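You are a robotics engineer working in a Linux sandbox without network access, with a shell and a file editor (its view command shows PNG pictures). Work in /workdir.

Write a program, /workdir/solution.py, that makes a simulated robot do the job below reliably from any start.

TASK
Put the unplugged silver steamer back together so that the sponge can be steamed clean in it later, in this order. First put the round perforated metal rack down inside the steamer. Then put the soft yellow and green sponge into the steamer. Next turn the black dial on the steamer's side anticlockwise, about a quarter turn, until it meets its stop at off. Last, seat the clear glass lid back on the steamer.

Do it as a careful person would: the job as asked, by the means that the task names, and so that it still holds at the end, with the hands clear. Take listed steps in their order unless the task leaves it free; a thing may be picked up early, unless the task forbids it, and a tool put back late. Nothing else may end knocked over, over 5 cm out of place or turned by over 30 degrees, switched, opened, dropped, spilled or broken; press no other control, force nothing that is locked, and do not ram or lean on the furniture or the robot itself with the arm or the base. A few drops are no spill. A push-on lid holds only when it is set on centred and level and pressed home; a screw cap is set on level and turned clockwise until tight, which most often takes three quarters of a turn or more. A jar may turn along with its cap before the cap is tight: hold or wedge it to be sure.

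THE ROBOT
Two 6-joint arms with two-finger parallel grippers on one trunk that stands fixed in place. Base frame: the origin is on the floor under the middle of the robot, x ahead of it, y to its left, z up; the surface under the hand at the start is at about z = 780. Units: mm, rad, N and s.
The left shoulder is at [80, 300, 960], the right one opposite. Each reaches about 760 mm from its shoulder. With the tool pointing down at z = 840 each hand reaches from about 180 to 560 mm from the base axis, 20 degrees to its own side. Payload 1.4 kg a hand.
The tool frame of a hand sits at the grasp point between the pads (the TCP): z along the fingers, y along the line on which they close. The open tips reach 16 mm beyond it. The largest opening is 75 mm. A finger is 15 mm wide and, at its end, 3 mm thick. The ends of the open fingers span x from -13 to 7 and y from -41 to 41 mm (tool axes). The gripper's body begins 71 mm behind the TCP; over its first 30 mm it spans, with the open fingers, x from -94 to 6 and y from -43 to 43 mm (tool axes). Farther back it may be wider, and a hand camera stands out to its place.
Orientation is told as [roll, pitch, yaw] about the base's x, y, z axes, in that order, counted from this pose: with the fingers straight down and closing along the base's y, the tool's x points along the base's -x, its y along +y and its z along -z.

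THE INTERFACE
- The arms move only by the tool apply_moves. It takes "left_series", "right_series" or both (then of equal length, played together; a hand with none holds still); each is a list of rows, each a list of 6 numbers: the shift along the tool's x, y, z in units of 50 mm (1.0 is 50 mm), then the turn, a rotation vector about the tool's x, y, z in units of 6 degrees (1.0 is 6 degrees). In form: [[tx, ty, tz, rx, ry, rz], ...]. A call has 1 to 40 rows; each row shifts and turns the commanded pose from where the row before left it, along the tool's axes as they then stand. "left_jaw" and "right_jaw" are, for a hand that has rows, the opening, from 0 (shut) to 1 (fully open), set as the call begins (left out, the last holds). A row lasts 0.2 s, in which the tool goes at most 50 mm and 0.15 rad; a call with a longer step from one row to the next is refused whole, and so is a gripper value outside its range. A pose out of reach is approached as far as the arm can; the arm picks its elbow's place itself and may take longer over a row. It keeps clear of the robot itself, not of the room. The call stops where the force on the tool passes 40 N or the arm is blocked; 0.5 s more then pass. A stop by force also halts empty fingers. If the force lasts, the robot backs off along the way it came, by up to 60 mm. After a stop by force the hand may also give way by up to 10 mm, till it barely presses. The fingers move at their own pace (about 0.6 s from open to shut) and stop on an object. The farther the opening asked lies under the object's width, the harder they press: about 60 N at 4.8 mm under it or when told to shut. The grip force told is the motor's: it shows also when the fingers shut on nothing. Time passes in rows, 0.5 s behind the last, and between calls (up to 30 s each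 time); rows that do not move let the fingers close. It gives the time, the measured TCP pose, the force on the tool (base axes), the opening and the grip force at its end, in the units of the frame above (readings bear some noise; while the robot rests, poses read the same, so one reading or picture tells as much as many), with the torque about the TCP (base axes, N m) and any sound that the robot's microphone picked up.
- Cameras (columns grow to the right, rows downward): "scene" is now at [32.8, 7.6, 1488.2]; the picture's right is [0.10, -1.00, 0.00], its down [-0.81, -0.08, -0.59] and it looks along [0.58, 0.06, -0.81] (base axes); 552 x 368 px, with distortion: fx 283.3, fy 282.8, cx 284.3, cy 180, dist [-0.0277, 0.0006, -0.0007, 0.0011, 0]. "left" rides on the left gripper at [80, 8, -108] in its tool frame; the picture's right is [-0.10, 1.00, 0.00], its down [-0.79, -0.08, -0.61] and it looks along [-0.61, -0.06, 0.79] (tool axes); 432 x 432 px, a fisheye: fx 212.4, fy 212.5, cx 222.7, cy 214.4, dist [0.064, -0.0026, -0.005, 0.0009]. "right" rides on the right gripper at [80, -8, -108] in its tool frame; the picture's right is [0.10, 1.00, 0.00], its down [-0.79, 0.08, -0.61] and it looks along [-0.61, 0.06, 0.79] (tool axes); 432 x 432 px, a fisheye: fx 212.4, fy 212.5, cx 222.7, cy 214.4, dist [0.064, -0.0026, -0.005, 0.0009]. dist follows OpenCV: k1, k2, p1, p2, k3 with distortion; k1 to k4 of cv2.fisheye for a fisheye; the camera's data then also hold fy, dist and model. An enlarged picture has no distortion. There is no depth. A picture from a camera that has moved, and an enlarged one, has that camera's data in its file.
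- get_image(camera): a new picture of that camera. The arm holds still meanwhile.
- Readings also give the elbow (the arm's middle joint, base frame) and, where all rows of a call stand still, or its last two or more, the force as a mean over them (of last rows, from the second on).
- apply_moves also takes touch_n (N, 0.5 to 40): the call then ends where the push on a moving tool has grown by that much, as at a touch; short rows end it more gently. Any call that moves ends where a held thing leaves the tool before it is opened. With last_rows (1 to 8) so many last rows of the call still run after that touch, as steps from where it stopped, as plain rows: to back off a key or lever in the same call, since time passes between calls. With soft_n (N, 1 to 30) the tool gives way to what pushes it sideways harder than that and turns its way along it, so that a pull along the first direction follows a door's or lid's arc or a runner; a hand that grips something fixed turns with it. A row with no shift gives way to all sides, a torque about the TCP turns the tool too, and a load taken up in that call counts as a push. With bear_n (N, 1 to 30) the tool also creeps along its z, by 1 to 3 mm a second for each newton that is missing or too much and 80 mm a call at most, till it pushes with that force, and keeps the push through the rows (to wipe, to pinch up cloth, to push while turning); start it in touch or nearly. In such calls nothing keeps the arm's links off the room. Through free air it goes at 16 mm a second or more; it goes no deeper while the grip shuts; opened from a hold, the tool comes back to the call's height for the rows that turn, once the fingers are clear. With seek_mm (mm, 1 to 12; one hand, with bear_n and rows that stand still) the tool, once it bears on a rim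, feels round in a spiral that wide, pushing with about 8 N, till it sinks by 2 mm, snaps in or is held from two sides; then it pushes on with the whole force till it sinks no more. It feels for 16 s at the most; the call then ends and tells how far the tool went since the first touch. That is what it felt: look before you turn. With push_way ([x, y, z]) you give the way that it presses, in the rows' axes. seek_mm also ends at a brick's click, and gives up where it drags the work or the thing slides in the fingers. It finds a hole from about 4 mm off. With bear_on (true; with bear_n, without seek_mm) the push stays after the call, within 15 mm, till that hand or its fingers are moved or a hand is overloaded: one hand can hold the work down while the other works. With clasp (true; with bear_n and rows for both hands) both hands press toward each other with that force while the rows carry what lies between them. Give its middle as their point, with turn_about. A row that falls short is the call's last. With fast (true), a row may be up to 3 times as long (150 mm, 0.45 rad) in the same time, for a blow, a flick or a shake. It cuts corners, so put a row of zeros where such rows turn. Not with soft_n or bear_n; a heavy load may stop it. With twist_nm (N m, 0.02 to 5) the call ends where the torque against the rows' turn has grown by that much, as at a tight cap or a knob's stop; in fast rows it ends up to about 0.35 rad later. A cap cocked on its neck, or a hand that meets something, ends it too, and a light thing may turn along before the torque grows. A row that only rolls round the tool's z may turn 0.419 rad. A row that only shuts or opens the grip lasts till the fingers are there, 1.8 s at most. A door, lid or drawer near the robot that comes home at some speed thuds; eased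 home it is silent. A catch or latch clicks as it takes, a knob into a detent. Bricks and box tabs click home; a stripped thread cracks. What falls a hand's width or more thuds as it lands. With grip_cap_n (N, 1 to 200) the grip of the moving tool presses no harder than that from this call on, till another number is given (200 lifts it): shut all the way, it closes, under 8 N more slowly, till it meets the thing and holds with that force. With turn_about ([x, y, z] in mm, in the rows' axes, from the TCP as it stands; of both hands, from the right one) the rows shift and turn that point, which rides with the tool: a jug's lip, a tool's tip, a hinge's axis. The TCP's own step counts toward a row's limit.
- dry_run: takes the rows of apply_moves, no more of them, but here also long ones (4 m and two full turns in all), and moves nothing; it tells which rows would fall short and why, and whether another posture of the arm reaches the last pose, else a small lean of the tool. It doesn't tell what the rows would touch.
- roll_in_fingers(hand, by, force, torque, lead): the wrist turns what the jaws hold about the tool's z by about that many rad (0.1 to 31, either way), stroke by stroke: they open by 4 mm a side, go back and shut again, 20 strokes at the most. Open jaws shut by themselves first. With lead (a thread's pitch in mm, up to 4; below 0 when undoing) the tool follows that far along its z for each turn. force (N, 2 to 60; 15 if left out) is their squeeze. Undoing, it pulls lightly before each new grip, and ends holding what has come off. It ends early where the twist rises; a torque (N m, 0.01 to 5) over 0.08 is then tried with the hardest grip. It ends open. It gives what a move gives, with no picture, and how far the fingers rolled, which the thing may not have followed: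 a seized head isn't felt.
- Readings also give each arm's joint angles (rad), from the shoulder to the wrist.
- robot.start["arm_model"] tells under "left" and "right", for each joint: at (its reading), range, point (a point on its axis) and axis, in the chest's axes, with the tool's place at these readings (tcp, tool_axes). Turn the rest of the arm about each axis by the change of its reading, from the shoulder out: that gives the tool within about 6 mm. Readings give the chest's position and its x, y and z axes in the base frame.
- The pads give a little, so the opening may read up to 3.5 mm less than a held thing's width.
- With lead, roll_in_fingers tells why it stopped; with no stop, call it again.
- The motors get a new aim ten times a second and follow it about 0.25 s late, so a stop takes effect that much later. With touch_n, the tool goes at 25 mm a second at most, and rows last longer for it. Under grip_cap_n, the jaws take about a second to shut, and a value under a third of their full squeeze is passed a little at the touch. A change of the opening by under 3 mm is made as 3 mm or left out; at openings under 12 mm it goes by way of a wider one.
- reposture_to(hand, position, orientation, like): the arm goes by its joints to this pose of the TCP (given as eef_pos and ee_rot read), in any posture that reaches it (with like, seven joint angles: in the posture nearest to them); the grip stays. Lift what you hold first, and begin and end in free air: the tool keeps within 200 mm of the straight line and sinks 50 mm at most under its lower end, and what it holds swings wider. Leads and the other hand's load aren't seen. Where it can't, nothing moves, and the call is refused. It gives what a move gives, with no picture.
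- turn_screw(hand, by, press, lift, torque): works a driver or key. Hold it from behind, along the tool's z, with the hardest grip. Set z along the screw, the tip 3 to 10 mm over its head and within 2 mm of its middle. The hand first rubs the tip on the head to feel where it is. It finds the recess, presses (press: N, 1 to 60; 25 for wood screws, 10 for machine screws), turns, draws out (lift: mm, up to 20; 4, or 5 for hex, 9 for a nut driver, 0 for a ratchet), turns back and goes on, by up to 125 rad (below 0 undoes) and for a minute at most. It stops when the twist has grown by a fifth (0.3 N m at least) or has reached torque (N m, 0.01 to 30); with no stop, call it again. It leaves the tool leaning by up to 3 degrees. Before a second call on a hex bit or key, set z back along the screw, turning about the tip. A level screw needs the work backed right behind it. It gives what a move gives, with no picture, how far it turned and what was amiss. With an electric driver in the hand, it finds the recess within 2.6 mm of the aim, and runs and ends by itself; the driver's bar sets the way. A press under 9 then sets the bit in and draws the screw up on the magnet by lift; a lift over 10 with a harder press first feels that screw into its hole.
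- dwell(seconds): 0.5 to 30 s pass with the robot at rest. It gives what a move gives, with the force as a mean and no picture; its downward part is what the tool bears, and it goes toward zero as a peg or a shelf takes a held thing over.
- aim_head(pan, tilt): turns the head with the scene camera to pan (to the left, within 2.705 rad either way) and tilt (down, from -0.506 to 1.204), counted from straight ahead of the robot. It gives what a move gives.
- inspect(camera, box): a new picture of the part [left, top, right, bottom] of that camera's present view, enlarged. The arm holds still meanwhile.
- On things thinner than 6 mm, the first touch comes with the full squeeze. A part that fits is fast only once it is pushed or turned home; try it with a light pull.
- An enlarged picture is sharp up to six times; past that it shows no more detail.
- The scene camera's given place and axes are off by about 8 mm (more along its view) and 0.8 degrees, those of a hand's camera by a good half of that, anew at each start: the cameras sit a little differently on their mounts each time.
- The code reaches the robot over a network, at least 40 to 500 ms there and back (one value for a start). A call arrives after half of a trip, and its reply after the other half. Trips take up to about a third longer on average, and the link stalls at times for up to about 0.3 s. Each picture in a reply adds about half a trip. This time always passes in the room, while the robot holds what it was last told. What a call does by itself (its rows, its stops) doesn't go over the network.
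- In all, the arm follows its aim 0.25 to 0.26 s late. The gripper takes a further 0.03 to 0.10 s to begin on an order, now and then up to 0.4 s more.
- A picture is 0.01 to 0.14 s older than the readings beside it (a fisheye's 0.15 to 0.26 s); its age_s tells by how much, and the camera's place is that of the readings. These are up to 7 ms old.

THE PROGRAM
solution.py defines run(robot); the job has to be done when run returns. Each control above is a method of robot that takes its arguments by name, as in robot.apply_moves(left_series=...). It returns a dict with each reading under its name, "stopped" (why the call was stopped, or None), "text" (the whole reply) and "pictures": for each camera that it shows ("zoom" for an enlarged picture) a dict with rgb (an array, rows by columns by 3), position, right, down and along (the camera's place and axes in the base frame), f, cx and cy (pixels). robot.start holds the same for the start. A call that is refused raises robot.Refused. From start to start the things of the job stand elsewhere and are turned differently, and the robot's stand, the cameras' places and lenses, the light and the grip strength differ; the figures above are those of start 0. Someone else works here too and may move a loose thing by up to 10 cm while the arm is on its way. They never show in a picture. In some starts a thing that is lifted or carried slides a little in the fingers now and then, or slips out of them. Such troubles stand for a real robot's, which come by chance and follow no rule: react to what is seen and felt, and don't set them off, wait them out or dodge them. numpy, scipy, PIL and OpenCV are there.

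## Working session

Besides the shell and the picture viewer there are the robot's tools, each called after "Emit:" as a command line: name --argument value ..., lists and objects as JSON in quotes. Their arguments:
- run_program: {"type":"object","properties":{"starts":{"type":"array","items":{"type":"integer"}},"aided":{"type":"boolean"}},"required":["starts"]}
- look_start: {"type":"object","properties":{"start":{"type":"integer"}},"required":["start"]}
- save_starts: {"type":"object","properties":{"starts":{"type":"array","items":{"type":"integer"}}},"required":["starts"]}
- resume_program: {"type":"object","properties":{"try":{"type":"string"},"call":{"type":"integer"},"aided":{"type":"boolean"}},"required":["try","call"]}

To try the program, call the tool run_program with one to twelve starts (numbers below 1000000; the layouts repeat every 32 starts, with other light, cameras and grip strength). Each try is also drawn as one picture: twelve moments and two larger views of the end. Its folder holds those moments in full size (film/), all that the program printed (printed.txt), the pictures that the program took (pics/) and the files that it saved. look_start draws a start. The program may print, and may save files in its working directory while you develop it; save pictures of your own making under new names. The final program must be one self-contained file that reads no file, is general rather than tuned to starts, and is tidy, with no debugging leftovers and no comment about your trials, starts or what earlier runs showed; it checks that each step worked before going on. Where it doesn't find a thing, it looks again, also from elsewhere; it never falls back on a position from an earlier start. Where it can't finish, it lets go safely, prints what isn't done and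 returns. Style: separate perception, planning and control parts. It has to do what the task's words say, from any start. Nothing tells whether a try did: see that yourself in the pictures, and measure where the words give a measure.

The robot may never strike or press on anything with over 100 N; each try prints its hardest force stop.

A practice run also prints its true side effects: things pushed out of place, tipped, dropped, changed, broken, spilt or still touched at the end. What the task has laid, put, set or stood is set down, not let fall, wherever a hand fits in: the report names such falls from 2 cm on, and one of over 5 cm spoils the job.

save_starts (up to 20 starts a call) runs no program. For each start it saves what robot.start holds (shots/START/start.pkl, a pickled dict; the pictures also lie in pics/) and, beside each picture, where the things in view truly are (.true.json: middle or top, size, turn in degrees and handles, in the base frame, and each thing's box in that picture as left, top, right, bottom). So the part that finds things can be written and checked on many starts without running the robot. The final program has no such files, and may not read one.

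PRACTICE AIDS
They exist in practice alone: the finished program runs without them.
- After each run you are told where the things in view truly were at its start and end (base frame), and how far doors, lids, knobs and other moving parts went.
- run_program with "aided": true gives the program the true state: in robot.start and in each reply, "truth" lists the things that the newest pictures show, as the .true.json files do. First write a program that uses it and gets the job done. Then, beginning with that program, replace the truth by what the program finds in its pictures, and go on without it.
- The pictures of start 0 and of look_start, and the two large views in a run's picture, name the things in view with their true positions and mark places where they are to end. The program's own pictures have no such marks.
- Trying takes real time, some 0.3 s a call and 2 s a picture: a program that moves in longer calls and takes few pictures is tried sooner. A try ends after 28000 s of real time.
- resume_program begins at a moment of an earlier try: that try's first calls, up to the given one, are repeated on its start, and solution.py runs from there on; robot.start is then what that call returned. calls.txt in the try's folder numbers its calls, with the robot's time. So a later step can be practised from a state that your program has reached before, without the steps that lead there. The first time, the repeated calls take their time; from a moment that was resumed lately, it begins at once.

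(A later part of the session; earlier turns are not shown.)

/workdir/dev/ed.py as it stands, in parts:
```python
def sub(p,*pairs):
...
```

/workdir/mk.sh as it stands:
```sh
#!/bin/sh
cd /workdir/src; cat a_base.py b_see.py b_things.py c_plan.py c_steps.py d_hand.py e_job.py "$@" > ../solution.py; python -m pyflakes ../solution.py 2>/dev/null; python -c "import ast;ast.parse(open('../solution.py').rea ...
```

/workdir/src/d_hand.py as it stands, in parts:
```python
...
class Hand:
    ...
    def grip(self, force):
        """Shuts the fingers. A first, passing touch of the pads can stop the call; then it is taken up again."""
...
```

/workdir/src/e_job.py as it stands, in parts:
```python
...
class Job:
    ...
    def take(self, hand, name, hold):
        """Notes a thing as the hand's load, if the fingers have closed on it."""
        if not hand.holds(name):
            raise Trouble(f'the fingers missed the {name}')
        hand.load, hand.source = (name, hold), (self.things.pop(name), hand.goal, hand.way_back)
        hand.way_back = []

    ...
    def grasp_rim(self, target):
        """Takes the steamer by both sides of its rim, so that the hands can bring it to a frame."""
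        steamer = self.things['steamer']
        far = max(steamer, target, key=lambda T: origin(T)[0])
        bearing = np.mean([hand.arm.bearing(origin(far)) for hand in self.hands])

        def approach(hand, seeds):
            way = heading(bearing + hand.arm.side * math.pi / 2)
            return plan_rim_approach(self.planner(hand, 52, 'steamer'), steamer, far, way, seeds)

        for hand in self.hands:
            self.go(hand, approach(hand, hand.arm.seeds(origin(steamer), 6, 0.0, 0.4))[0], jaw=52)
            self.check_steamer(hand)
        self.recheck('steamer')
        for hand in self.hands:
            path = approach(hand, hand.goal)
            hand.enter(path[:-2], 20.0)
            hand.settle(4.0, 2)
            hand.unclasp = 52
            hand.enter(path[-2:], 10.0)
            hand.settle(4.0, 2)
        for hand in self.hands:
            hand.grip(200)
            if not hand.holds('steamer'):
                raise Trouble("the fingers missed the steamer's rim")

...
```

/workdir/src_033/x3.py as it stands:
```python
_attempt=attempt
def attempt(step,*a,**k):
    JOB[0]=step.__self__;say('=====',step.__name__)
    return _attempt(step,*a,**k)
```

```bash
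cd /workdir; cat src/c_plan.py src/c_steps.py
```

```text
# ---------------------------------------------------------------- planning

def corner(a, b):
    """Signed distance to the region where both signed distances are negative."""
    return np.hypot(np.maximum(a, 0), np.maximum(b, 0)) + np.minimum(np.maximum(a, b), 0)


def distance_to(name, thing, points):
    x, y, z = np.moveaxis((points - origin(thing)) @ thing[:3, :3], -1, 0)
    r = np.hypot(x, y)
    if name == 'steamer':
        wall = corner(np.maximum(r - RIM_OUTER + np.minimum(-0.03 * z, 4), RIM_INNER + 0.04 * z - r), z)
        return np.minimum(wall, corner(corner(np.abs(np.abs(y) - 118) - 17, np.abs(x) - 38), np.abs(z + 38) - 10))
    if name == 'dial':
        return corner(r - 17, np.abs(z + 3) - 13)
    if name == 'sponge':
        return corner(corner(np.abs(x) - SPONGE_HALF[0], np.abs(y) - SPONGE_HALF[1]), np.abs(z) - SPONGE_HALF[2])
    if name == 'rack':
        return corner(r - RACK_RADIUS, z)
    return np.minimum(corner(r - LID_RADIUS, z - 38 + 24 * (r / LID_RADIUS) ** 2), corner(r - 22, z - 63))


def limb_distance(points, start, end):
    limb, offset = (end - start)[:, None], points - start[:, None]
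    share = np.clip((offset * limb).sum(-1) / (limb * limb).sum(-1), 0, 1)[..., None]
    return norm(offset - share * limb)


def hand_spheres(opening, side):
    """Spheres (x, y, z, radius) that cover the fingers, the gripper and its camera, in the tool frame."""
    spheres = [[-44, 0, z, 31] for z in (-110, -130, -150)] + [[-82, 0, -104, 14], [-44, 0, -170, 38]]
    spheres += [[x, side * 6, -128, 8] for x in range(-5, 75, 12)] + [[88, side * 8, -128, 21]]
    finger_edges = (((6, 1.5, 13), (6, 5, -15)), ((6, 9, -26), (6, 25, -58)), ((-6, 1.5, 13), (-30, 5, -12)),
                    ((-45, 9, -24), (-90, 25, -59)), ((6, 25, -66), (-90, 25, -66)))
    for sign in (-1, 1):
        for a, b in finger_edges:
            spheres += [[x, sign * (y + opening / 2), z, 2] for x, y, z in np.linspace(a, b, 4)]
        spheres += [[x, sign * 39, z, 4] for x in (2, -21, -44, -67, -90) for z in (-75, -92)]
        spheres += [[x, sign * 14, z, 4] for x in (2, -90) for z in (-75, -92)]
    spheres = np.array(spheres, float)
    spheres[:, 3] += 4 + 0.04 * norm(spheres[:, :3])
    return spheres


def load_spheres(name, hold):
    """Spheres that cover a thing held at the given frame within the tool frame."""
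    around = heading(np.arange(24) * math.pi / 12)
    if name == 'rack':
        legs = around[::8]
        points = np.vstack([around * RACK_RADIUS, legs * 52 - Z * 30, legs * 46 - Z * 57])
    elif name == 'lid':
        points = around * LID_RADIUS
    else:
        points = np.array([[x, y, z] for x in (-1, 0, 1) for y in (-1, 1) for z in (-1, 1)]) * SPONGE_HALF
    return np.c_[place(hold, points), np.full(len(points), 4.5)]


class Arm:
    """Kinematics of one arm. Its bias takes a pose as the motors read it to the pose that the cameras see."""

    JOINTS = [0, 1, 3, 4, 5, 6]
    LIMB_RADII = [60, 56] + [52] * 6
    STIFFNESS = 1000 * np.array([80, 80, 55, 17, 10, 10])

    def __init__(self, start, name):
        model, chest = start['arm_model'][name], np.array(start['chest position'])
        at, point, span, axes = (np.array(model[key], float)[self.JOINTS] for key in ('at', 'point', 'range', 'axis'))
        self.side = 1 if name == 'left' else -1
        self.at, self.points = at, point + chest
        self.crosses = [np.cross(np.eye(3), unit(a)) for a in axes]
        self.end = frame(model['tcp'] + chest, Rotation.from_matrix(np.array(model['tool_axes']).T).as_matrix())
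        self.hard_limits, self.limits = span.T + [[0.01], [-0.01]], span.T + [[0.08], [-0.08]]
        self.hard_limits[0, 2], self.limits[0, 2] = 0.4, 0.6
        self.forget_bias()

    def forget_bias(self):
        self.bias_shift, self.bias_turn = np.zeros(3), np.zeros(3)

    def biased(self, reading):
        return moved(reading, self.bias_shift, self.bias_turn)

    def set_bias(self, reading, seen):
        self.bias_shift, self.bias_turn = origin(seen) - origin(reading), turn_between(reading, seen)

    def chain(self, q):
        """Tool frames, as they would be read, and joint places for a stack of postures."""
        R, t, joints = np.tile(np.eye(3), (len(q), 1, 1)), np.zeros((len(q), 3)), []
        for i, K in enumerate(self.crosses):
            joints.append(R @ self.points[i] + t)
            angle = (q[:, i] - self.at[i])[:, None, None]
            R = R @ (np.eye(3) + np.sin(angle) * K + (1 - np.cos(angle)) * (K @ K))
            t = joints[-1] - R @ self.points[i]
        return frame(t, R) @ self.end, np.stack(joints, 1)

    def tool(self, q):
        return self.biased(self.chain(q[None])[0][0])

    def body(self, q, spheres):
        """Tool frames; centres and radii of spheres that cover the hand and the arm; their distance to the robot."""
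        reading, joints = self.chain(q)
        shoulder, elbow, wrist, knuckle = np.moveaxis(joints[:, 1:5], 1, 0)
        forearm = [wrist + (elbow - wrist) * share for share in np.linspace(0, 1, 6)]
        limbs = np.stack([knuckle, (knuckle + wrist) / 2, *forearm], 1)
        own = np.concatenate([place(reading, spheres[:, :3]), limbs], 1)
        distance = corner(own[..., 0] - TRUNK_FRONT, own[..., 2] - TRUNK_TOP)
        distance[:, :-6] = np.minimum(distance[:, :-6], limb_distance(own[:, :-6], shoulder, elbow) - 65)
        T = self.biased(reading)
        points = np.concatenate([place(T, spheres[:, :3]), limbs + self.bias_shift], 1)
        return T, points, np.r_[spheres[:, 3], self.LIMB_RADII], distance

    def give(self, q, force):
        """How far the soft joints must be led for the tool to exert a force."""
        places = origin(self.chain(q + 1e-4 * np.eye(7, 6, -1))[0])
        return (places[1:] - places[0]) / 1e-4 @ force / self.STIFFNESS

    def bearing(self, point):
        return azimuth(point - self.points[0])

    def reach(self, thing):
        return norm((origin(thing) - self.points[1])[..., :2])

    def seeds(self, point, count=12, roll=0.0, spread=2.0):
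        """Postures to start a search from: toward a point, with the tool rolled by about so much."""
        swing, last = -self.side * self.bearing(point), -self.side * roll
        return np.random.default_rng(0).uniform([swing - 0.3, 0.2, 0.5, 0.0, 0.9, last - spread],
                                                [swing + 0.3, 1.0, 1.6, 1.2, 2.2, last + spread], (count, 6))

    def solve(self, residual, seeds, rounds=40):
        """Least squares over the joints from several seeds at once; returns the postures and misfits, best first."""
        low, high = self.limits
        q = np.clip(np.atleast_2d(seeds), low, high)
        damping, r = np.full(len(q), 300.0), residual(q)
        for _ in range(rounds):
            nudged = residual((q[:, None] + 1e-4 * np.eye(6)).reshape(-1, 6)).reshape(len(q), 6, -1)
            J = (nudged - r[:, None]) / 1e-4
            slope = (J @ r[..., None])[..., 0]
            free = ~(((q <= low) & (slope > 0)) | ((q >= high) & (slope < 0)))
            J = J * free[..., None]
            normal = J @ J.transpose(0, 2, 1) + damping[:, None, None] * np.eye(6)
            step = -np.linalg.solve(normal, (slope * free)[..., None])[..., 0]
            trial = np.clip(q + step * np.minimum(1, 0.4 / (np.abs(step).max(1, keepdims=True) + 1e-9)), low, high)
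            trial_r = residual(trial)
            better = norm(trial_r) < norm(r)
            q[better], r[better] = trial[better], trial_r[better]
            damping = np.clip(np.where(better, damping / 3, damping * 5), 1e-2, 1e9)
            if np.abs(step).max() < 2e-4:
                break
        order = np.argsort(norm(r))
        return q[order], norm(r)[order]


def pose_goal(target, stiffness=100.0):
    """Residuals that draw the tool to a frame; the stiffness weighs turns against shifts."""
    return lambda T: columns(origin(T) - origin(target), stiffness * (T - target)[:, :3, :3].reshape(-1, 9))


class Planner:
    """Finds postures and paths for one arm, with a given opening and load, among given things.

    While the fingers go for one thing, which is then left out, the wrist gives the others a wider berth.
    """

    def __init__(self, arm, things, opening, load=None, without=None, margin=0.0):
        self.arm, self.load, self.margin = arm, load, margin
        self.things = {name: thing for name, thing in things.items() if name != without}
        self.spheres = hand_spheres(opening, arm.side)
        if load is not None:
            self.spheres = np.vstack([self.spheres, load_spheres(*load)])
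        self.berth = np.r_[np.zeros(len(self.spheres)), np.full(len(Arm.LIMB_RADII), 0 if without is None else 12)]

    def gaps(self, q):
        """Tool frames, and how far each sphere of the arm is from the nearest thing."""
        T, points, radii, distance = self.arm.body(q, self.spheres)
        distance = np.minimum(distance, points[..., 2] - TABLE_Z - np.clip(0.1 * norm(points - origin(T)[:, None]) - 7, -5, 10))
        for name, thing in self.things.items():
            distance = np.minimum(distance, distance_to(name, thing, points) - self.berth)
        return T, distance - radii - self.margin

    def posture(self, goal, seeds, near=None):
        """The posture that best meets a goal and keeps clear; and its misfit."""
        def residual(q):
            T, gaps = self.gaps(q)
            return columns(goal(T), 2 * np.minimum(gaps, 0), 20 * (q - (q if near is None else near)))

        if np.ndim(seeds) == 2:
            seeds = np.vstack([seeds, self.arm.solve(lambda q: goal(self.arm.biased(self.arm.chain(q)[0])), seeds, 8)[0]])
        postures, misfits = self.arm.solve(residual, seeds)
        return postures[0], float(misfits[0])

    def track(self, goals, q):
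        """Postures that meet one goal after another, each near the one before; and the worst misfit."""
        path, worst = [], 0.0
        for goal in goals:
            q, misfit = self.posture(goal, q, near=q)
            path.append(q)
            worst = max(worst, misfit)
        return path, worst

    def line(self, q, shift, turn=0.0, stiffness=60.0):
        """Postures that shift the tool along a straight line and turn it about the vertical; and the worst misfit."""
        start, count = self.arm.tool(q), max(math.ceil(norm(shift) / 20), 1)
        shares = np.arange(1, count + 1) / count
        return self.track([pose_goal(moved(start, shift * share, Z * turn * share), stiffness) for share in shares], q)

    def route(self, start, end, berth=40.0):
        """A path through free air: the straight one in joint space, bent where it passes too near to something."""
        share = np.linspace(0, 1, 21)[1:, None]

        def paths(bends):
            bent = np.sin(math.pi * share) * bends[:, None, :6] + np.sin(2 * math.pi * share) * bends[:, None, 6:]
            return np.clip(start + share * (end - start) + bent, *self.arm.hard_limits)

        def score(bends):
            gaps = self.gaps(paths(bends).reshape(-1, 6))[1].min(1).reshape(len(bends), -1)
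            crowding = np.maximum(berth - gaps, 0) ** 2 + 20 * np.maximum(8 - gaps, 0) ** 2
            return -crowding.mean(1) - 400 * norm(bends) ** 2

        bends = np.zeros(12)
        if score(bends[None])[0] < -10:
            bends = search(score, bends, [0.25] * 6 + [0.12] * 6, rounds=12, count=64)[0]
        return list(paths(bends[None])[0])


def plan_rest(arm):
    """A posture swung out to the side, clear of the work and of the scene camera's view."""
    bearing = arm.side * rad(62)
    target = frame(arm.points[0] * [1, 1, 0] + heading(bearing) * 370 + Z * 1010, tool_axes(bearing, rad(60)))
    return Planner(arm, {}, 75).posture(pose_goal(target), arm.seeds(origin(target), 4))[0]


def plan_look(planner, point, eye, near=None):
    """A posture from which the hand camera, as near to the given eye as it gets, sees a point past the fingers."""
    side = planner.arm.side
    lens, gaze = np.array([[80.0, 8.0 * side, -108.0]]), unit([-0.35, -0.04 * side, 0.94])

    def goal(T):
        camera = place(T, lens)[:, 0]
        return columns(0.25 * (camera - eye), 70 * (T[:, :3, :3] @ gaze - unit(point - camera)))
    return planner.posture(goal, planner.arm.seeds(point) if near is None else near, near)[0]



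OUT_OF_REACH = 40.0
RACK_STAND_OFF = 68.0
LID_OVERSHOOT = 4.0


def held(hold, goal):
    """Turns a goal for a held thing's frames into one for the tool's."""
    return lambda T: goal(T @ hold)


def level_goal(point, stiffness=150.0):
    return lambda T: columns(origin(T) - point, stiffness * (axis(T, 2) - Z))


def plan_grasp(planner, goals, seeds, back, up):
    """Of several goals with their costs, the one that is best to reach and to leave.

    Returns its index, the grasp's posture and the posture that stands off from it.
    """
    plans = []
    for index, (goal, cost) in enumerate(goals):
        if plans and cost > min(plan[0] for plan in plans):
            continue
        q, misfit = planner.posture(goal, seeds)
        way, worst = planner.line(q, -back * axis(planner.arm.tool(q), 2) + up * Z)
        plans.append((cost + misfit + worst, misfit, index, q, way[-1]))
    _, misfit, *plan = min(plans, key=lambda plan: plan[0])
    if misfit > OUT_OF_REACH:
        raise Trouble('it is out of reach')
    return plan


def plan_steamer_place(arms, things):
    """The nearest frame that the steamer can be carried to and where both arms reach down to its floor."""
    x, y = np.meshgrid(*[np.arange(-200.0, 201, 5)] * 2)
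    shifts = np.c_[x.ravel(), y.ravel(), np.zeros(x.size)]
    way = moved(things['steamer'], np.multiply.outer(np.linspace(0, 1, 9), shifts))
    cost = norm(shifts) + sum(10 * np.maximum(arm.reach(way[-1]) - DEEP_REACH + 30, 0) for arm in arms)
    for name in things.keys() - {'steamer', 'dial'}:
        room = apart(way, things[name]) - RADIUS[name] - RADIUS['steamer']
        cost += 30 * np.maximum(np.minimum(room[0], 0) - room.min(0), 0)
    return way[-1, np.argmin(cost)]


def rim_goal(steamer, way, dip):
    """The fingers straddle the rim where it faces a way, and dip along it with the camera underneath."""
    point = origin(steamer) + way * (RIM_INNER + RIM_OUTER) / 2 - Z * 12
    return lambda T: columns(origin(T) - point, 120 * (axis(T, 1) - way * np.sign(way[1])),
                             40 * (axis(T, 2)[:, 2] + math.sin(dip)))


def plan_rim_approach(planner, steamer, far, way, seeds):
    """Postures that bring the open fingers down over the rim, dipping no more than they can at the carry's far end."""
    q = planner.posture(rim_goal(moved(far, Z * 20), way, rad(50)), seeds)[0]
    dip = max(math.asin(-axis(planner.arm.tool(q), 2)[2]), rad(34))
    q, misfit = planner.posture(rim_goal(steamer, way, dip), seeds)
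    if misfit > OUT_OF_REACH:
        raise Trouble("the steamer's rim is out of reach")
    return planner.line(q, Z * 35 - 70 * axis(planner.arm.tool(q), 2))[0][::-1] + [q]


def rack_hold(arm, leg, slant=rad(35)):
    """The rack in the fingers: a leg lies so far round from the pinch, its middle at a slant from the tool's z."""
    toward = np.array([math.sin(slant), 0, math.cos(slant)])
    x = np.array([math.sin(leg - slant), 0, -math.cos(leg - slant)])
    up = -arm.side * Y
    return frame(60 * toward, np.c_[x, np.cross(up, x), up])


def pinch_goal(rack, hold, back=0.0, up=0.0):
    """The fingers pinch the plate's edge, one above the other, or stand off from there; they may dip to find room."""
    target = rack @ np.linalg.inv(hold)
    target = moved(target, Z * up - back * axis(target, 2))
    return lambda T: columns(origin(T) - origin(target), 120 * (axis(T, 0) - axis(target, 0)),
                             30 * (axis(T, 2) - axis(target, 2) + 0.1 * Z))


def plan_rack_grasp(planner, rack):
    """Returns the rack's frame by the leg to grasp it near, its hold, and the grasp's posture."""
    choices = []
    for leg, cost in ((25, 0), (34, 2), (-35, 4), (43, 6), (-44, 8), (55, 16)):
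        for turned in rack @ turns_about_z(2 * math.pi, 3):
            hold = rack_hold(planner.arm, rad(leg))
            aside = abs(wrap(azimuth(axis(turned @ np.linalg.inv(hold), 2)) - planner.arm.bearing(origin(rack))))
            choices += [(turned, hold, cost + 3 * aside)] * int(aside < rad(80))
    choices.sort(key=lambda choice: choice[2])
    seeds = planner.arm.seeds(origin(rack), 6, -planner.arm.side * math.pi / 2, 0.3)
    index, grasp, _ = plan_grasp(planner, [(pinch_goal(*c[:2]), c[2]) for c in choices], seeds, RACK_STAND_OFF, 0)
    return *choices[index][:2], grasp


def plan_rack_approach(planner, rack, hold, q):
    """Postures that slide the open fingers, level, from clear of the plate over its edge."""
    path, misfit = planner.track([pinch_goal(rack, hold, back) for back in np.linspace(RACK_STAND_OFF, 0, 5)], q)
    if misfit > OUT_OF_REACH:
        raise Trouble('there is no room for the hand beside the rack')
    return path


def plan_entry(planner, goal, depth, seeds, near):
    """Postures that lower the load straight down by a depth to a goal in the steamer; and their misfit."""
    hold, steamer = planner.load[1], planner.things['steamer']
    inside = held(hold, lambda T: columns(goal(T), np.maximum(apart(T, steamer) - 65, 0)))
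    q, misfit = planner.posture(inside, seeds, near)
    low = planner.arm.tool(q) @ hold

    def raised(lift):
        return held(hold, lambda T: columns((origin(T - low) - Z * lift) * [0.6, 0.6, 1],
                                            60 * (axis(T, 2) - axis(low, 2)), 8 * (axis(T, 0) - axis(low, 0))))

    return planner.track([raised(lift) for lift in range(20, depth + 1, 20)], q)[0][::-1] + [q], misfit


def plan_rack_entry(planner, near=None):
    """The rack goes in nearly on edge, as the hand holds it by its rim, and comes to stand on the steamer's floor."""
    rim = origin(planner.things['steamer'])

    def standing(R):
        lean = tilt(R)
        lowest = origin(R)[:, 2] - RACK_RADIUS * np.sin(np.minimum(lean, math.pi / 2))
        return columns(0.7 * (lowest - rim[2] + POT_DEPTH), 0.2 * (origin(R) - rim)[:, :2], 14 * (lean - rad(60)),
                       57 * np.maximum(lean - rad(82), 0), 12 * (axis(R, 2)[:, 0] + 0.55))

    return plan_entry(planner, standing, 220, planner.arm.seeds(rim, 12, 0.0, 0.5), near)


def plan_rack_press(planner, rack):
    """Postures that bring the shut fingertips in and press the rack's raised leg down; and how far they stay short."""
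    rim, way = origin(planner.things['steamer']), unit(axis(rack, 0) * [1, 1, 0])
    plate = rim - Z * (POT_DEPTH - RACK_HEIGHT)

    def tip(T):
        return origin(T) + 15 * axis(T, 2)

    def pressed(T):
        out, aside, up = np.array([way, np.cross(Z, way), Z]) @ (tip(T) - plate).T
        return columns(0.05 * (out - 48), outside(out, 45, 66), 0.4 * aside, 0.3 * up,
                       200 * np.maximum(axis(T, 2)[:, 2] + 0.55, 0))

    q = planner.posture(pressed, planner.arm.seeds(rim, 16))[0]
    end = tip(planner.arm.tool(q))
    start = origin(rack) + axis(rack, 0) * ((end - rim) @ way) + Z * 15
    above = (start + rim) / 2 * [1, 1, 0] + Z * (rim[2] + 45)
    points = np.vstack([np.linspace(end, start, 5)[1:], np.linspace(start, above, 5)[1:]])
    path = planner.track([lambda T, point=point: (tip(T) - point) * [1, 1, 0.6] for point in points], q)[0]
    return path[::-1] + [q], end[2] - plate[2]


def sponge_hold(dip):
    """The sponge in the fingers, taken near one end with the tool dipping so much; the rest extends under the camera."""
    return np.linalg.inv(frame([27, 0, 9], tool_axes(0.0, dip)))


def plan_sponge_entry(planner, near=None):
    """The sponge goes in as level as the hand can hold it there, till it bears lightly on the rack."""
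    rim = origin(planner.things['steamer'])
    corners = np.array([[x, y, z] for x in (-1, 1) for y in (-1, 1) for z in (-1, 1)]) * SPONGE_HALF
    plate = rim[2] - POT_DEPTH + RACK_HEIGHT

    def lying(S):
        return columns(place(S, corners)[..., 2].min(1) - plate + 6, 0.15 * (origin(S) - rim)[:, :2],
                       8 * axis(S, 0)[:, 2], 30 * axis(S, 1)[:, 2], 80 * np.maximum(tilt(S) - rad(62), 0))

    return plan_entry(planner, lying, 180, planner.arm.seeds(rim, 8, 0.0, 0.4), near)


def dial_goal(dial, turn, off=0.0):
    """The pads lie on the dial's bar as it stands after a turn; the fingers may lean within the bar's plane."""
    bar = dial @ spin(turn)
    tip = np.array([[7.0, 0, 15], [-7, 0, 15], [-24, 0, -8]])

    def goal(T):
        local = np.linalg.inv(bar) @ T
        corners = place(local, tip)
        pad = corners[:, :2].mean(1) - 4 * axis(local, 2)
        across = axis(local, 1)
        return columns(0.5 * pad[:, 0], pad[:, 1], corners[..., 2].min(1) - 1 - off,
                       120 * across[:, 0], 45 * across[:, 2], 12 * (axis(local, 2) + Z),
                       60 * np.maximum(axis(local, 2)[:, 2] + 0.7, 0), 100 * np.maximum(axis(T, 2)[:, 2] + 0.17, 0))
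    return goal


def plan_dial(planner, dial, start):
    """Postures that come in to the dial, those that turn it a little past its stop, and their worst misfit."""
    plans, end = [], DIAL_OFF + rad(12)
    for roll in (-math.pi / 2, math.pi / 2):
        seeds = planner.arm.seeds(origin(dial), 8, roll - start, 0.4)
        q = planner.posture(dial_goal(dial, start), seeds)[0]
        turning, misfit = planner.track([dial_goal(dial, turn) for turn in np.linspace(start, end, 11)], q)
        leaving, worst = planner.track([dial_goal(dial, start, off) for off in (10, 20, 30)], q)
        plans.append((leaving[::-1] + [q], turning, max(misfit, worst)))
    return min(plans, key=lambda plan: plan[2])


def knob_goal(lid, dip):
    """The fingers reach a little past the middle of the lid's knob, from any bearing, with the camera underneath."""
    knob = origin(lid) + axis(lid, 2) * KNOB_HEIGHT
    return lambda T: columns(origin(T) - axis(T, 2) * [5, 5, 0] - knob, 150 * axis(T, 1)[:, 2],
                             90 * (axis(T, 2)[:, 2] + math.sin(dip)), 90 * (axis(T, 0)[:, 2] + math.cos(dip)))


def plan_lid_hover(planner, hold):
    """The posture that holds the lid level and high, as nearly over the steamer as the arm gets with reach to spare.

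    Also returns its misfit.
    """
    above = origin(planner.things['steamer']) + Z * 140

    def high(lid):
        return columns((origin(lid) - above) * [0.2, 0.2, 1], 150 * (axis(lid, 2) - Z))

    q, misfit = planner.posture(held(hold, high), planner.arm.seeds(above, 6, 0.0, 0.4))
    return planner.line(q, -Z * 40)[0][-1], misfit
```

```bash
cd /workdir; cat src/x8.py src/x7.py; cat dev/sm.py; cat dev/tr.sh; cat dev/ed.py; ls runs | tail -5
```

```text
def run(robot):
    job=Job(robot);JOB[0]=job;job.prepare();job.find('steamer');hand=job.hands[0];ok=[]
    for i in range(3):
        say('===== put_lid')
        try:
            if i: job.recover();job.find_lid_on_steamer()
            job.seat_lid(hand,True);ok.append(int(job.is_seated(job.find_lid_on_steamer())))
            while not ok[-1] and len(ok)<7:
                say('===== nudge');job.seat_lid(hand,False);ok.append(2*job.is_seated(job.find_lid_on_steamer()))
        except Trouble as t:
            print(t)
            if job.find('lid') is not None: say('on table');break
    print('seated',*ok)
_recheck=Job.recheck;SEEN=set()
def recheck(self,name):
    for h in self.hands:
        if name=='steamer' and h.load and h.load[0] not in SEEN:
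            SEEN.add(h.load[0]);raise Trouble('injected '+h.load[0])
    _recheck(self,name)
Job.recheck=recheck
"""sm.py RUN : one-glance summary of each start from the traces"""
from lib import *
import re
for r in runs(sys.argv[1]):
    L=open(f'/workdir/runs/{r}/trace.txt').read().split('\n');last={};first={};step='';ev=[];tl=[]
    for l in L:
        if l.startswith('====='): step=l.split()[1]
        m=re.match(r'\s+TRUE (\w+) c (\[.*?\])(.*)',l)
        if m:
            c=np.array(eval(m[2]));rest=dict(zip(m[3].split()[::2],map(float,m[3].split()[1::2])));n=m[1];last[n]=(c,rest);first.setdefault(n,(c,rest))
        if l.startswith('PRINT'): ev.append(l[6:90])
        if '!!' in l and 'click' not in l: ev.append(re.sub(r'\s+',' ',l)[:110])
        m=re.match(r'\s+rack_inside (\S+) .* tilt (\S+)',l)
        if m: tl.append('%s/%.0f(%s)'%(m[1][1:],float(m[2]),'%.0f'%last['rack'][1]['t']))
    S=last['steamer'][0]
    def rel(n): return '%s %s t%s'%(n,(last[n][0]-S*[1,1,0]).astype(int).tolist(),last[n][1].get('t','')) if n in last else n+' ?'
    print(r[9:],'pot',first['steamer'][0][:2].astype(int),'moved %.0f'%np.linalg.norm(S-first['steamer'][0]),rel('rack'),*tl,rel('sponge'),'dial',last.get('dial',(0,{}))[1].get('n'),rel('lid'))
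    for e in ev[:int(sys.argv[2]) if len(sys.argv)>2 else 8]: print('      ',e)
#!/bin/sh
# tr.sh RUN START STEP : part of a trace
awk -v s="$3" '/^=====/{p=($2==s)} p' /workdir/runs/$1_start$2/trace.txt | sed 's/  */ /g; s/\[ /[/g; s/\.0\([],]\)/\1/g' | cut -c1-150
def sub(p,*pairs):
    p='/workdir/src/'+p;s=open(p).read()
    for a,b in pairs:
        if isinstance(a,tuple):
            i=s.index(a[0]);j=s.index(a[1],i) if a[1] else len(s);s=s[:i]+b+s[j:]
        else:
            assert a in s,(p,a);s=s.replace(a,b)
    open(p,'w').write(s)
036_start52
036_start76
036_start77
036_start78
036_start83
```

```bash
cd /workdir; cp -r src src_036; cd dev; python - <<'E'
from ed import sub
sub('c_steps.py',('LID_OVERSHOOT = 4.0','LID_OVERSHOOT = 5.0'))
sub('e_job.py',("""            hand.grip(200)
            self.take(hand, 'lid',""","""            hand.grip(200 if on_table else 25)
            self.take(hand, 'lid',"""))
E
cd ..; ./mk.sh hooks.py x3.py
```

```text
(no output)
```

Emit:
run_program --starts '[82,77,73,68,86,88,89,90,91,92,93,94]' --aided true

```text
start 82: the program ran to its end; ended at 516 s after 238 calls; force stops 0; side effects: none; picture: runs/037_start82/film.png
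truly, at the start (base frame, mm): steaming rack middle [628.0, -223.0, 810.0], turned -52.0 degrees; food steamer middle [603.0, 50.0, 900.0], turned -90.0 degrees; sponge middle [422.0, -299.0, 796.0]; food steamer heat dial middle [488.0, 50.0, 832.0], turned to 120.0 degrees (shut 210.0, open 0.0); food steamer lid middle [372.0, 300.0, 811.0], turned 96.0 degrees; net mat middle [747.0, -492.0, 782.0], its own corners [[898.0, -630.0, 783.0], [901.0, -357.0, 781.0], [612.0, -339.0, 781.0], [593.0, -627.0, 782.0]], 100% lying open
truly, at the end (base frame, mm): food steamer middle [608.0, 54.0, 900.0], turned -89.0 degrees; food steamer heat dial middle [493.0, 53.0, 832.0], turned to 210.0 degrees (shut 210.0, open 0.0); food steamer lid middle [609.0, 55.0, 1045.0], turned 40.0 degrees
truly, parts that move: food steamer heat dial turns from 210 (shut) to 0 (open) degrees: 120 at the start, 117.6 to 210 on the way, 210 at the end

start 77: the program ran to its end; ended at 399 s after 176 calls; force stops 0; side effects: none; picture: runs/037_start77/film.png
truly, at the start (base frame, mm): steaming rack middle [597.0, -358.0, 810.0], turned 84.0 degrees; food steamer middle [445.0, -47.0, 900.0], turned -142.0 degrees; sponge middle [321.0, -351.0, 796.0]; food steamer heat dial middle [375.0, 44.0, 832.0], turned to 120.0 degrees (shut 210.0, open 0.0); food steamer lid middle [374.0, 239.0, 811.0], turned -89.0 degrees; net mat middle [697.0, -592.0, 782.0], its own corners [[848.0, -730.0, 783.0], [851.0, -457.0, 781.0], [562.0, -439.0, 781.0], [543.0, -727.0, 782.0]], 100% lying open
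truly, at the end (base frame, mm): food steamer middle [443.0, -48.0, 900.0], turned -141.0 degrees; food steamer heat dial middle [370.0, 40.0, 832.0], turned to 209.8 degrees (shut 210.0, open 0.0); food steamer lid middle [442.0, -47.0, 1045.0], turned -44.0 degrees
truly, parts that move: food steamer heat dial turns from 210 (shut) to 0 (open) degrees: 120 at the start, 118.7 to 210 on the way, 209.8 at the end
put_lid: the lid has been moved

start 73: the program ran to its end; ended at 553 s after 226 calls; force stops 0; side effects: none; picture: runs/037_start73/film.png
truly, at the start (base frame, mm): steaming rack middle [581.0, -235.0, 810.0], turned -175.0 degrees; food steamer middle [530.0, 38.0, 900.0], turned -13.0 degrees; sponge middle [323.0, -331.0, 796.0]; food steamer heat dial middle [505.0, -75.0, 832.0], turned to 120.0 degrees (shut 210.0, open 0.0); food steamer lid middle [411.0, 318.0, 811.0], turned 84.0 degrees; food steamer cord middle [704.0, 78.0, 792.0]; net mat middle [697.0, -542.0, 782.0], its own corners [[848.0, -680.0, 783.0], [851.0, -407.0, 781.0], [562.0, -389.0, 781.0], [543.0, -677.0, 782.0]], 100% lying open; raw flower cracker middle [828.0, 220.0, 786.0]
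truly, at the end (base frame, mm): food steamer middle [529.0, 38.0, 900.0], turned -14.0 degrees; food steamer heat dial middle [502.0, -74.0, 832.0], turned to 210.0 degrees (shut 210.0, open 0.0); food steamer lid middle [527.0, 39.0, 1045.0], turned 12.0 degrees
truly, parts that move: food steamer heat dial turns from 210 (shut) to 0 (open) degrees: 120 at the start, 119.7 to 210 on the way, 210 at the end

start 68: the program ran to its end; ended at 489 s after 222 calls; force stops 0; side effects: none; picture: runs/037_start68/film.png
truly, at the start (base frame, mm): steaming rack middle [578.0, -312.0, 810.0], turned 88.0 degrees; food steamer middle [553.0, -50.0, 900.0], turned -90.0 degrees; sponge middle [312.0, -297.0, 796.0]; food steamer heat dial middle [438.0, -50.0, 832.0], turned to 120.0 degrees (shut 210.0, open 0.0); food steamer lid middle [487.0, 233.0, 811.0], turned 69.0 degrees; net mat middle [697.0, -592.0, 782.0], its own corners [[848.0, -730.0, 783.0], [851.0, -457.0, 781.0], [562.0, -439.0, 781.0], [543.0, -727.0, 782.0]], 100% lying open
truly, at the end (base frame, mm): food steamer middle [556.0, -59.0, 900.0], turned -91.0 degrees; food steamer heat dial middle [441.0, -57.0, 832.0], turned to 209.9 degrees (shut 210.0, open 0.0); food steamer lid middle [557.0, -59.0, 1045.0], turned 27.0 degrees
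truly, parts that move: food steamer heat dial turns from 210 (shut) to 0 (open) degrees: 120 at the start, 117.7 to 210 on the way, 209.9 at the end

start 86: the program ran to its end; ended at 551 s after 221 calls; force stops 0; side effects: none; picture: runs/037_start86/film.png
truly, at the start (base frame, mm): steaming rack middle [604.0, -294.0, 810.0], turned -98.0 degrees; food steamer middle [549.0, -9.0, 900.0], turned -15.0 degrees; sponge middle [336.0, -316.0, 796.0]; food steamer heat dial middle [520.0, -121.0, 832.0], turned to 120.0 degrees (shut 210.0, open 0.0); food steamer lid middle [442.0, 296.0, 811.0], turned 120.0 degrees; food steamer cord middle [737.0, 61.0, 792.0]; net mat middle [747.0, -542.0, 782.0], its own corners [[898.0, -680.0, 783.0], [901.0, -407.0, 781.0], [612.0, -389.0, 781.0], [593.0, -677.0, 782.0]], 100% lying open
truly, at the end (base frame, mm): food steamer middle [548.0, -9.0, 900.0], turned -15.0 degrees; food steamer heat dial middle [518.0, -120.0, 832.0], turned to 209.9 degrees (shut 210.0, open 0.0); food steamer lid middle [548.0, -8.0, 1045.0], turned 50.0 degrees
truly, parts that move: food steamer heat dial turns from 210 (shut) to 0 (open) degrees: 120 at the start, 119 to 210 on the way, 209.9 at the end

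start 88: the program ran to its end; ended at 502 s after 225 calls; force stops 0; side effects: none; picture: runs/037_start88/film.png
truly, at the start (base frame, mm): steaming rack middle [615.0, -326.0, 810.0], turned -14.0 degrees; food steamer middle [567.0, -51.0, 900.0], turned -87.0 degrees; sponge middle [410.0, -355.0, 796.0]; food steamer heat dial middle [452.0, -58.0, 832.0], turned to 120.0 degrees (shut 210.0, open 0.0); food steamer lid middle [546.0, 261.0, 811.0], turned -90.0 degrees
truly, at the end (base frame, mm): food steamer middle [566.0, -58.0, 900.0], turned -87.0 degrees; food steamer heat dial middle [451.0, -65.0, 832.0], turned to 210.0 degrees (shut 210.0, open 0.0); food steamer lid middle [565.0, -59.0, 1045.0], turned -146.0 degrees
truly, parts that move: food steamer heat dial turns from 210 (shut) to 0 (open) degrees: 120 at the start, 118.1 to 210 on the way, 210 at the end

start 89: the program ran to its end; ended at 427 s after 167 calls; force stops 0; side effects: none; picture: runs/037_start89/film.png
truly, at the start (base frame, mm): steaming rack middle [527.0, -284.0, 810.0], turned 59.0 degrees; food steamer middle [503.0, 0.0, 900.0], turned -90.0 degrees; sponge middle [304.0, -359.0, 796.0]; food steamer heat dial middle [388.0, 0.0, 832.0], turned to 120.0 degrees (shut 210.0, open 0.0); food steamer lid middle [260.0, 238.0, 811.0], turned 84.0 degrees; net mat middle [647.0, -542.0, 782.0], its own corners [[798.0, -680.0, 783.0], [801.0, -407.0, 781.0], [512.0, -389.0, 781.0], [493.0, -677.0, 782.0]], 100% lying open; raw flower cracker middle [778.0, 220.0, 786.0]; raw flower cracker middle [759.0, 128.0, 786.0]; food steamer cord middle [715.0, 27.0, 793.0]; net mat middle [713.0, -600.0, 784.0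], its own corners [[866.0, -735.0, 783.0], [848.0, -448.0, 782.0], [574.0, -452.0, 782.0], [566.0, -738.0, 785.0]], 100% lying open; net mat middle [723.0, -630.0, 782.0], its own corners [[865.0, -776.0, 782.0], [856.0, -474.0, 782.0], [594.0, -471.0, 781.0], [590.0, -785.0, 782.0]], 100% lying open
truly, at the end (base frame, mm): food steamer middle [503.0, 0.0, 900.0], turned -90.0 degrees; food steamer heat dial middle [388.0, 0.0, 832.0], turned to 209.6 degrees (shut 210.0, open 0.0); food steamer lid middle [502.0, 0.0, 1045.0], turned 136.0 degrees
truly, parts that move: food steamer heat dial turns from 210 (shut) to 0 (open) degrees: 120 at the start, 118.9 to 210 on the way, 209.6 at the end

start 90: the program ran to its end; ended at 362 s after 154 calls; force stops 0; side effects: none; picture: runs/037_start90/film.png
truly, at the start (base frame, mm): steaming rack middle [640.0, -270.0, 810.0], turned 90.0 degrees; food steamer middle [486.0, -21.0, 900.0], turned -29.0 degrees; sponge middle [492.0, -278.0, 796.0]; food steamer heat dial middle [431.0, -122.0, 832.0], turned to 120.0 degrees (shut 210.0, open 0.0); food steamer lid middle [372.0, 294.0, 811.0], turned 148.0 degrees; food steamer cord middle [717.0, 47.0, 791.0]; net mat middle [747.0, -542.0, 782.0], its own corners [[898.0, -680.0, 783.0], [901.0, -407.0, 781.0], [612.0, -389.0, 781.0], [593.0, -677.0, 782.0]], 100% lying open; food steamer plug middle [771.0, -80.0, 801.0], turned 90.0 degrees
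truly, at the end (base frame, mm): food steamer middle [486.0, -21.0, 900.0], turned -29.0 degrees; food steamer heat dial middle [431.0, -122.0, 832.0], turned to 210.0 degrees (shut 210.0, open 0.0); food steamer lid middle [484.0, -20.0, 1045.0], turned 76.0 degrees
truly, parts that move: food steamer heat dial turns from 210 (shut) to 0 (open) degrees: 120 at the start, 120 to 210 on the way, 210 at the end

start 91: the program ran to its end; ended at 549 s after 260 calls; force stops 0; side effects: none; picture: runs/037_start91/film.png
truly, at the start (base frame, mm): steaming rack middle [572.0, -214.0, 810.0], turned 21.0 degrees; food steamer middle [553.0, 50.0, 900.0], turned -90.0 degrees; sponge middle [354.0, -217.0, 796.0]; food steamer heat dial middle [438.0, 50.0, 832.0], turned to 120.0 degrees (shut 210.0, open 0.0); food steamer lid middle [479.0, 351.0, 811.0], turned -7.0 degrees; net mat middle [697.0, -492.0, 782.0], its own corners [[848.0, -630.0, 783.0], [851.0, -357.0, 781.0], [562.0, -339.0, 781.0], [543.0, -627.0, 782.0]], 100% lying open; food steamer plug middle [721.0, -30.0, 801.0], turned 89.0 degrees; raw flower cracker middle [828.0, 270.0, 786.0]; food steamer cord middle [765.0, 77.0, 793.0]; raw flower cracker middle [809.0, 178.0, 786.0]
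truly, at the end (base frame, mm): food steamer middle [557.0, 54.0, 900.0], turned -91.0 degrees; food steamer heat dial middle [442.0, 56.0, 832.0], turned to 209.4 degrees (shut 210.0, open 0.0); food steamer lid middle [556.0, 53.0, 1045.0], turned -73.0 degrees
truly, parts that move: food steamer heat dial turns from 210 (shut) to 0 (open) degrees: 120 at the start, 119.1 to 210 on the way, 209.4 at the end
turn_dial: a move fell short: out of reach
turn_dial: a move fell short: out of reach

start 92: the program ran to its end; ended at 431 s after 164 calls; force stops 0; side effects: none; picture: runs/037_start92/film.png
truly, at the start (base frame, mm): steaming rack middle [574.0, -294.0, 810.0], turned 91.0 degrees; food steamer middle [500.0, -27.0, 900.0], turned -83.0 degrees; sponge middle [280.0, -190.0, 796.0]; food steamer heat dial middle [385.0, -41.0, 832.0], turned to 120.0 degrees (shut 210.0, open 0.0); food steamer lid middle [546.0, 304.0, 811.0], turned 8.0 degrees; net mat middle [697.0, -542.0, 782.0], its own corners [[848.0, -680.0, 783.0], [851.0, -407.0, 781.0], [562.0, -389.0, 781.0], [543.0, -677.0, 782.0]], 100% lying open; raw flower cracker middle [828.0, 220.0, 786.0]
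truly, at the end (base frame, mm): food steamer middle [500.0, -28.0, 900.0], turned -83.0 degrees; food steamer heat dial middle [385.0, -41.0, 832.0], turned to 209.4 degrees (shut 210.0, open 0.0); food steamer lid middle [499.0, -26.0, 1045.0], turned -51.0 degrees
truly, parts that move: food steamer heat dial turns from 210 (shut) to 0 (open) degrees: 120 at the start, 120 to 210 on the way, 209.4 at the end

start 93: the program ran to its end; ended at 651 s after 268 calls; force stops 0; side effects: none; picture: runs/037_start93/film.png
truly, at the start (base frame, mm): steaming rack middle [689.0, -141.0, 810.0], turned 169.0 degrees; food steamer middle [653.0, 100.0, 900.0], turned -90.0 degrees; sponge middle [484.0, -241.0, 796.0]; food steamer heat dial middle [538.0, 100.0, 832.0], turned to 120.0 degrees (shut 210.0, open 0.0); food steamer lid middle [424.0, 396.0, 811.0], turned -60.0 degrees; net mat middle [797.0, -442.0, 782.0], its own corners [[948.0, -580.0, 783.0], [951.0, -307.0, 781.0], [662.0, -289.0, 781.0], [643.0, -577.0, 782.0]], 100% lying open
truly, at the end (base frame, mm): food steamer middle [631.0, 86.0, 900.0], turned -90.0 degrees; food steamer heat dial middle [516.0, 85.0, 832.0], turned to 209.6 degrees (shut 210.0, open 0.0); food steamer lid middle [631.0, 86.0, 1045.0], turned -128.0 degrees
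truly, parts that move: food steamer heat dial turns from 210 (shut) to 0 (open) degrees: 120 at the start, 117.7 to 210 on the way, 209.6 at the end
return_steamer: a move fell short: stopped in row 8 (right hand): the arm was blocked; the commanded pose is now the measured one
return_steamer: a move fell short: stopped in row 7 (right hand): the arm was blocked; the commanded pose is now the measured one

start 94: the program ran to its end; ended at 1079 s after 592 calls; force stops 1, the hardest at 40 N; side effects: none; picture: runs/037_start94/film.png
truly, at the start (base frame, mm): steaming rack middle [694.0, -281.0, 810.0], turned 11.0 degrees; food steamer middle [653.0, 0.0, 900.0], turned -90.0 degrees; sponge middle [481.0, -225.0, 796.0]; food steamer heat dial middle [538.0, 0.0, 832.0], turned to 120.0 degrees (shut 210.0, open 0.0); food steamer lid middle [427.0, 286.0, 811.0], turned -173.0 degrees
truly, at the end (base frame, mm): food steamer middle [647.0, 1.0, 900.0], turned -89.0 degrees; food steamer heat dial middle [531.0, -1.0, 832.0], turned to 210.0 degrees (shut 210.0, open 0.0); food steamer lid middle [632.0, 2.0, 1051.0], turned 142.0 degrees
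truly, parts that move: food steamer heat dial turns from 210 (shut) to 0 (open) degrees: 120 at the start, 118.9 to 210 on the way, 210 at the end
put_rack: a move fell short: stopped in row 4 (left hand): the held thing left the tool; the commanded pose is now the measured one
put_lid: a move fell short: stopped in row 3 (left hand): the force on the tool passed its limit at 40 N (the readings are from after the stop); the commanded pose is now the measured one
put_lid: the lid is not down on its seat
put_lid: the lid is not down on its seat
put_lid: the lid is not down on its seat
put_lid: the lid is not down on its seat
put_lid: the lid is not down on its seat
put_lid: the lid is not down on its seat
put_lid: the lid is not down on its seat
put_lid: the lid is not down on its seat
clear_away: the steamer is not to be seen
clear_away: the steamer is not to be seen
clear_away: the steamer is not to be seen
Not done: seat the lid.
```

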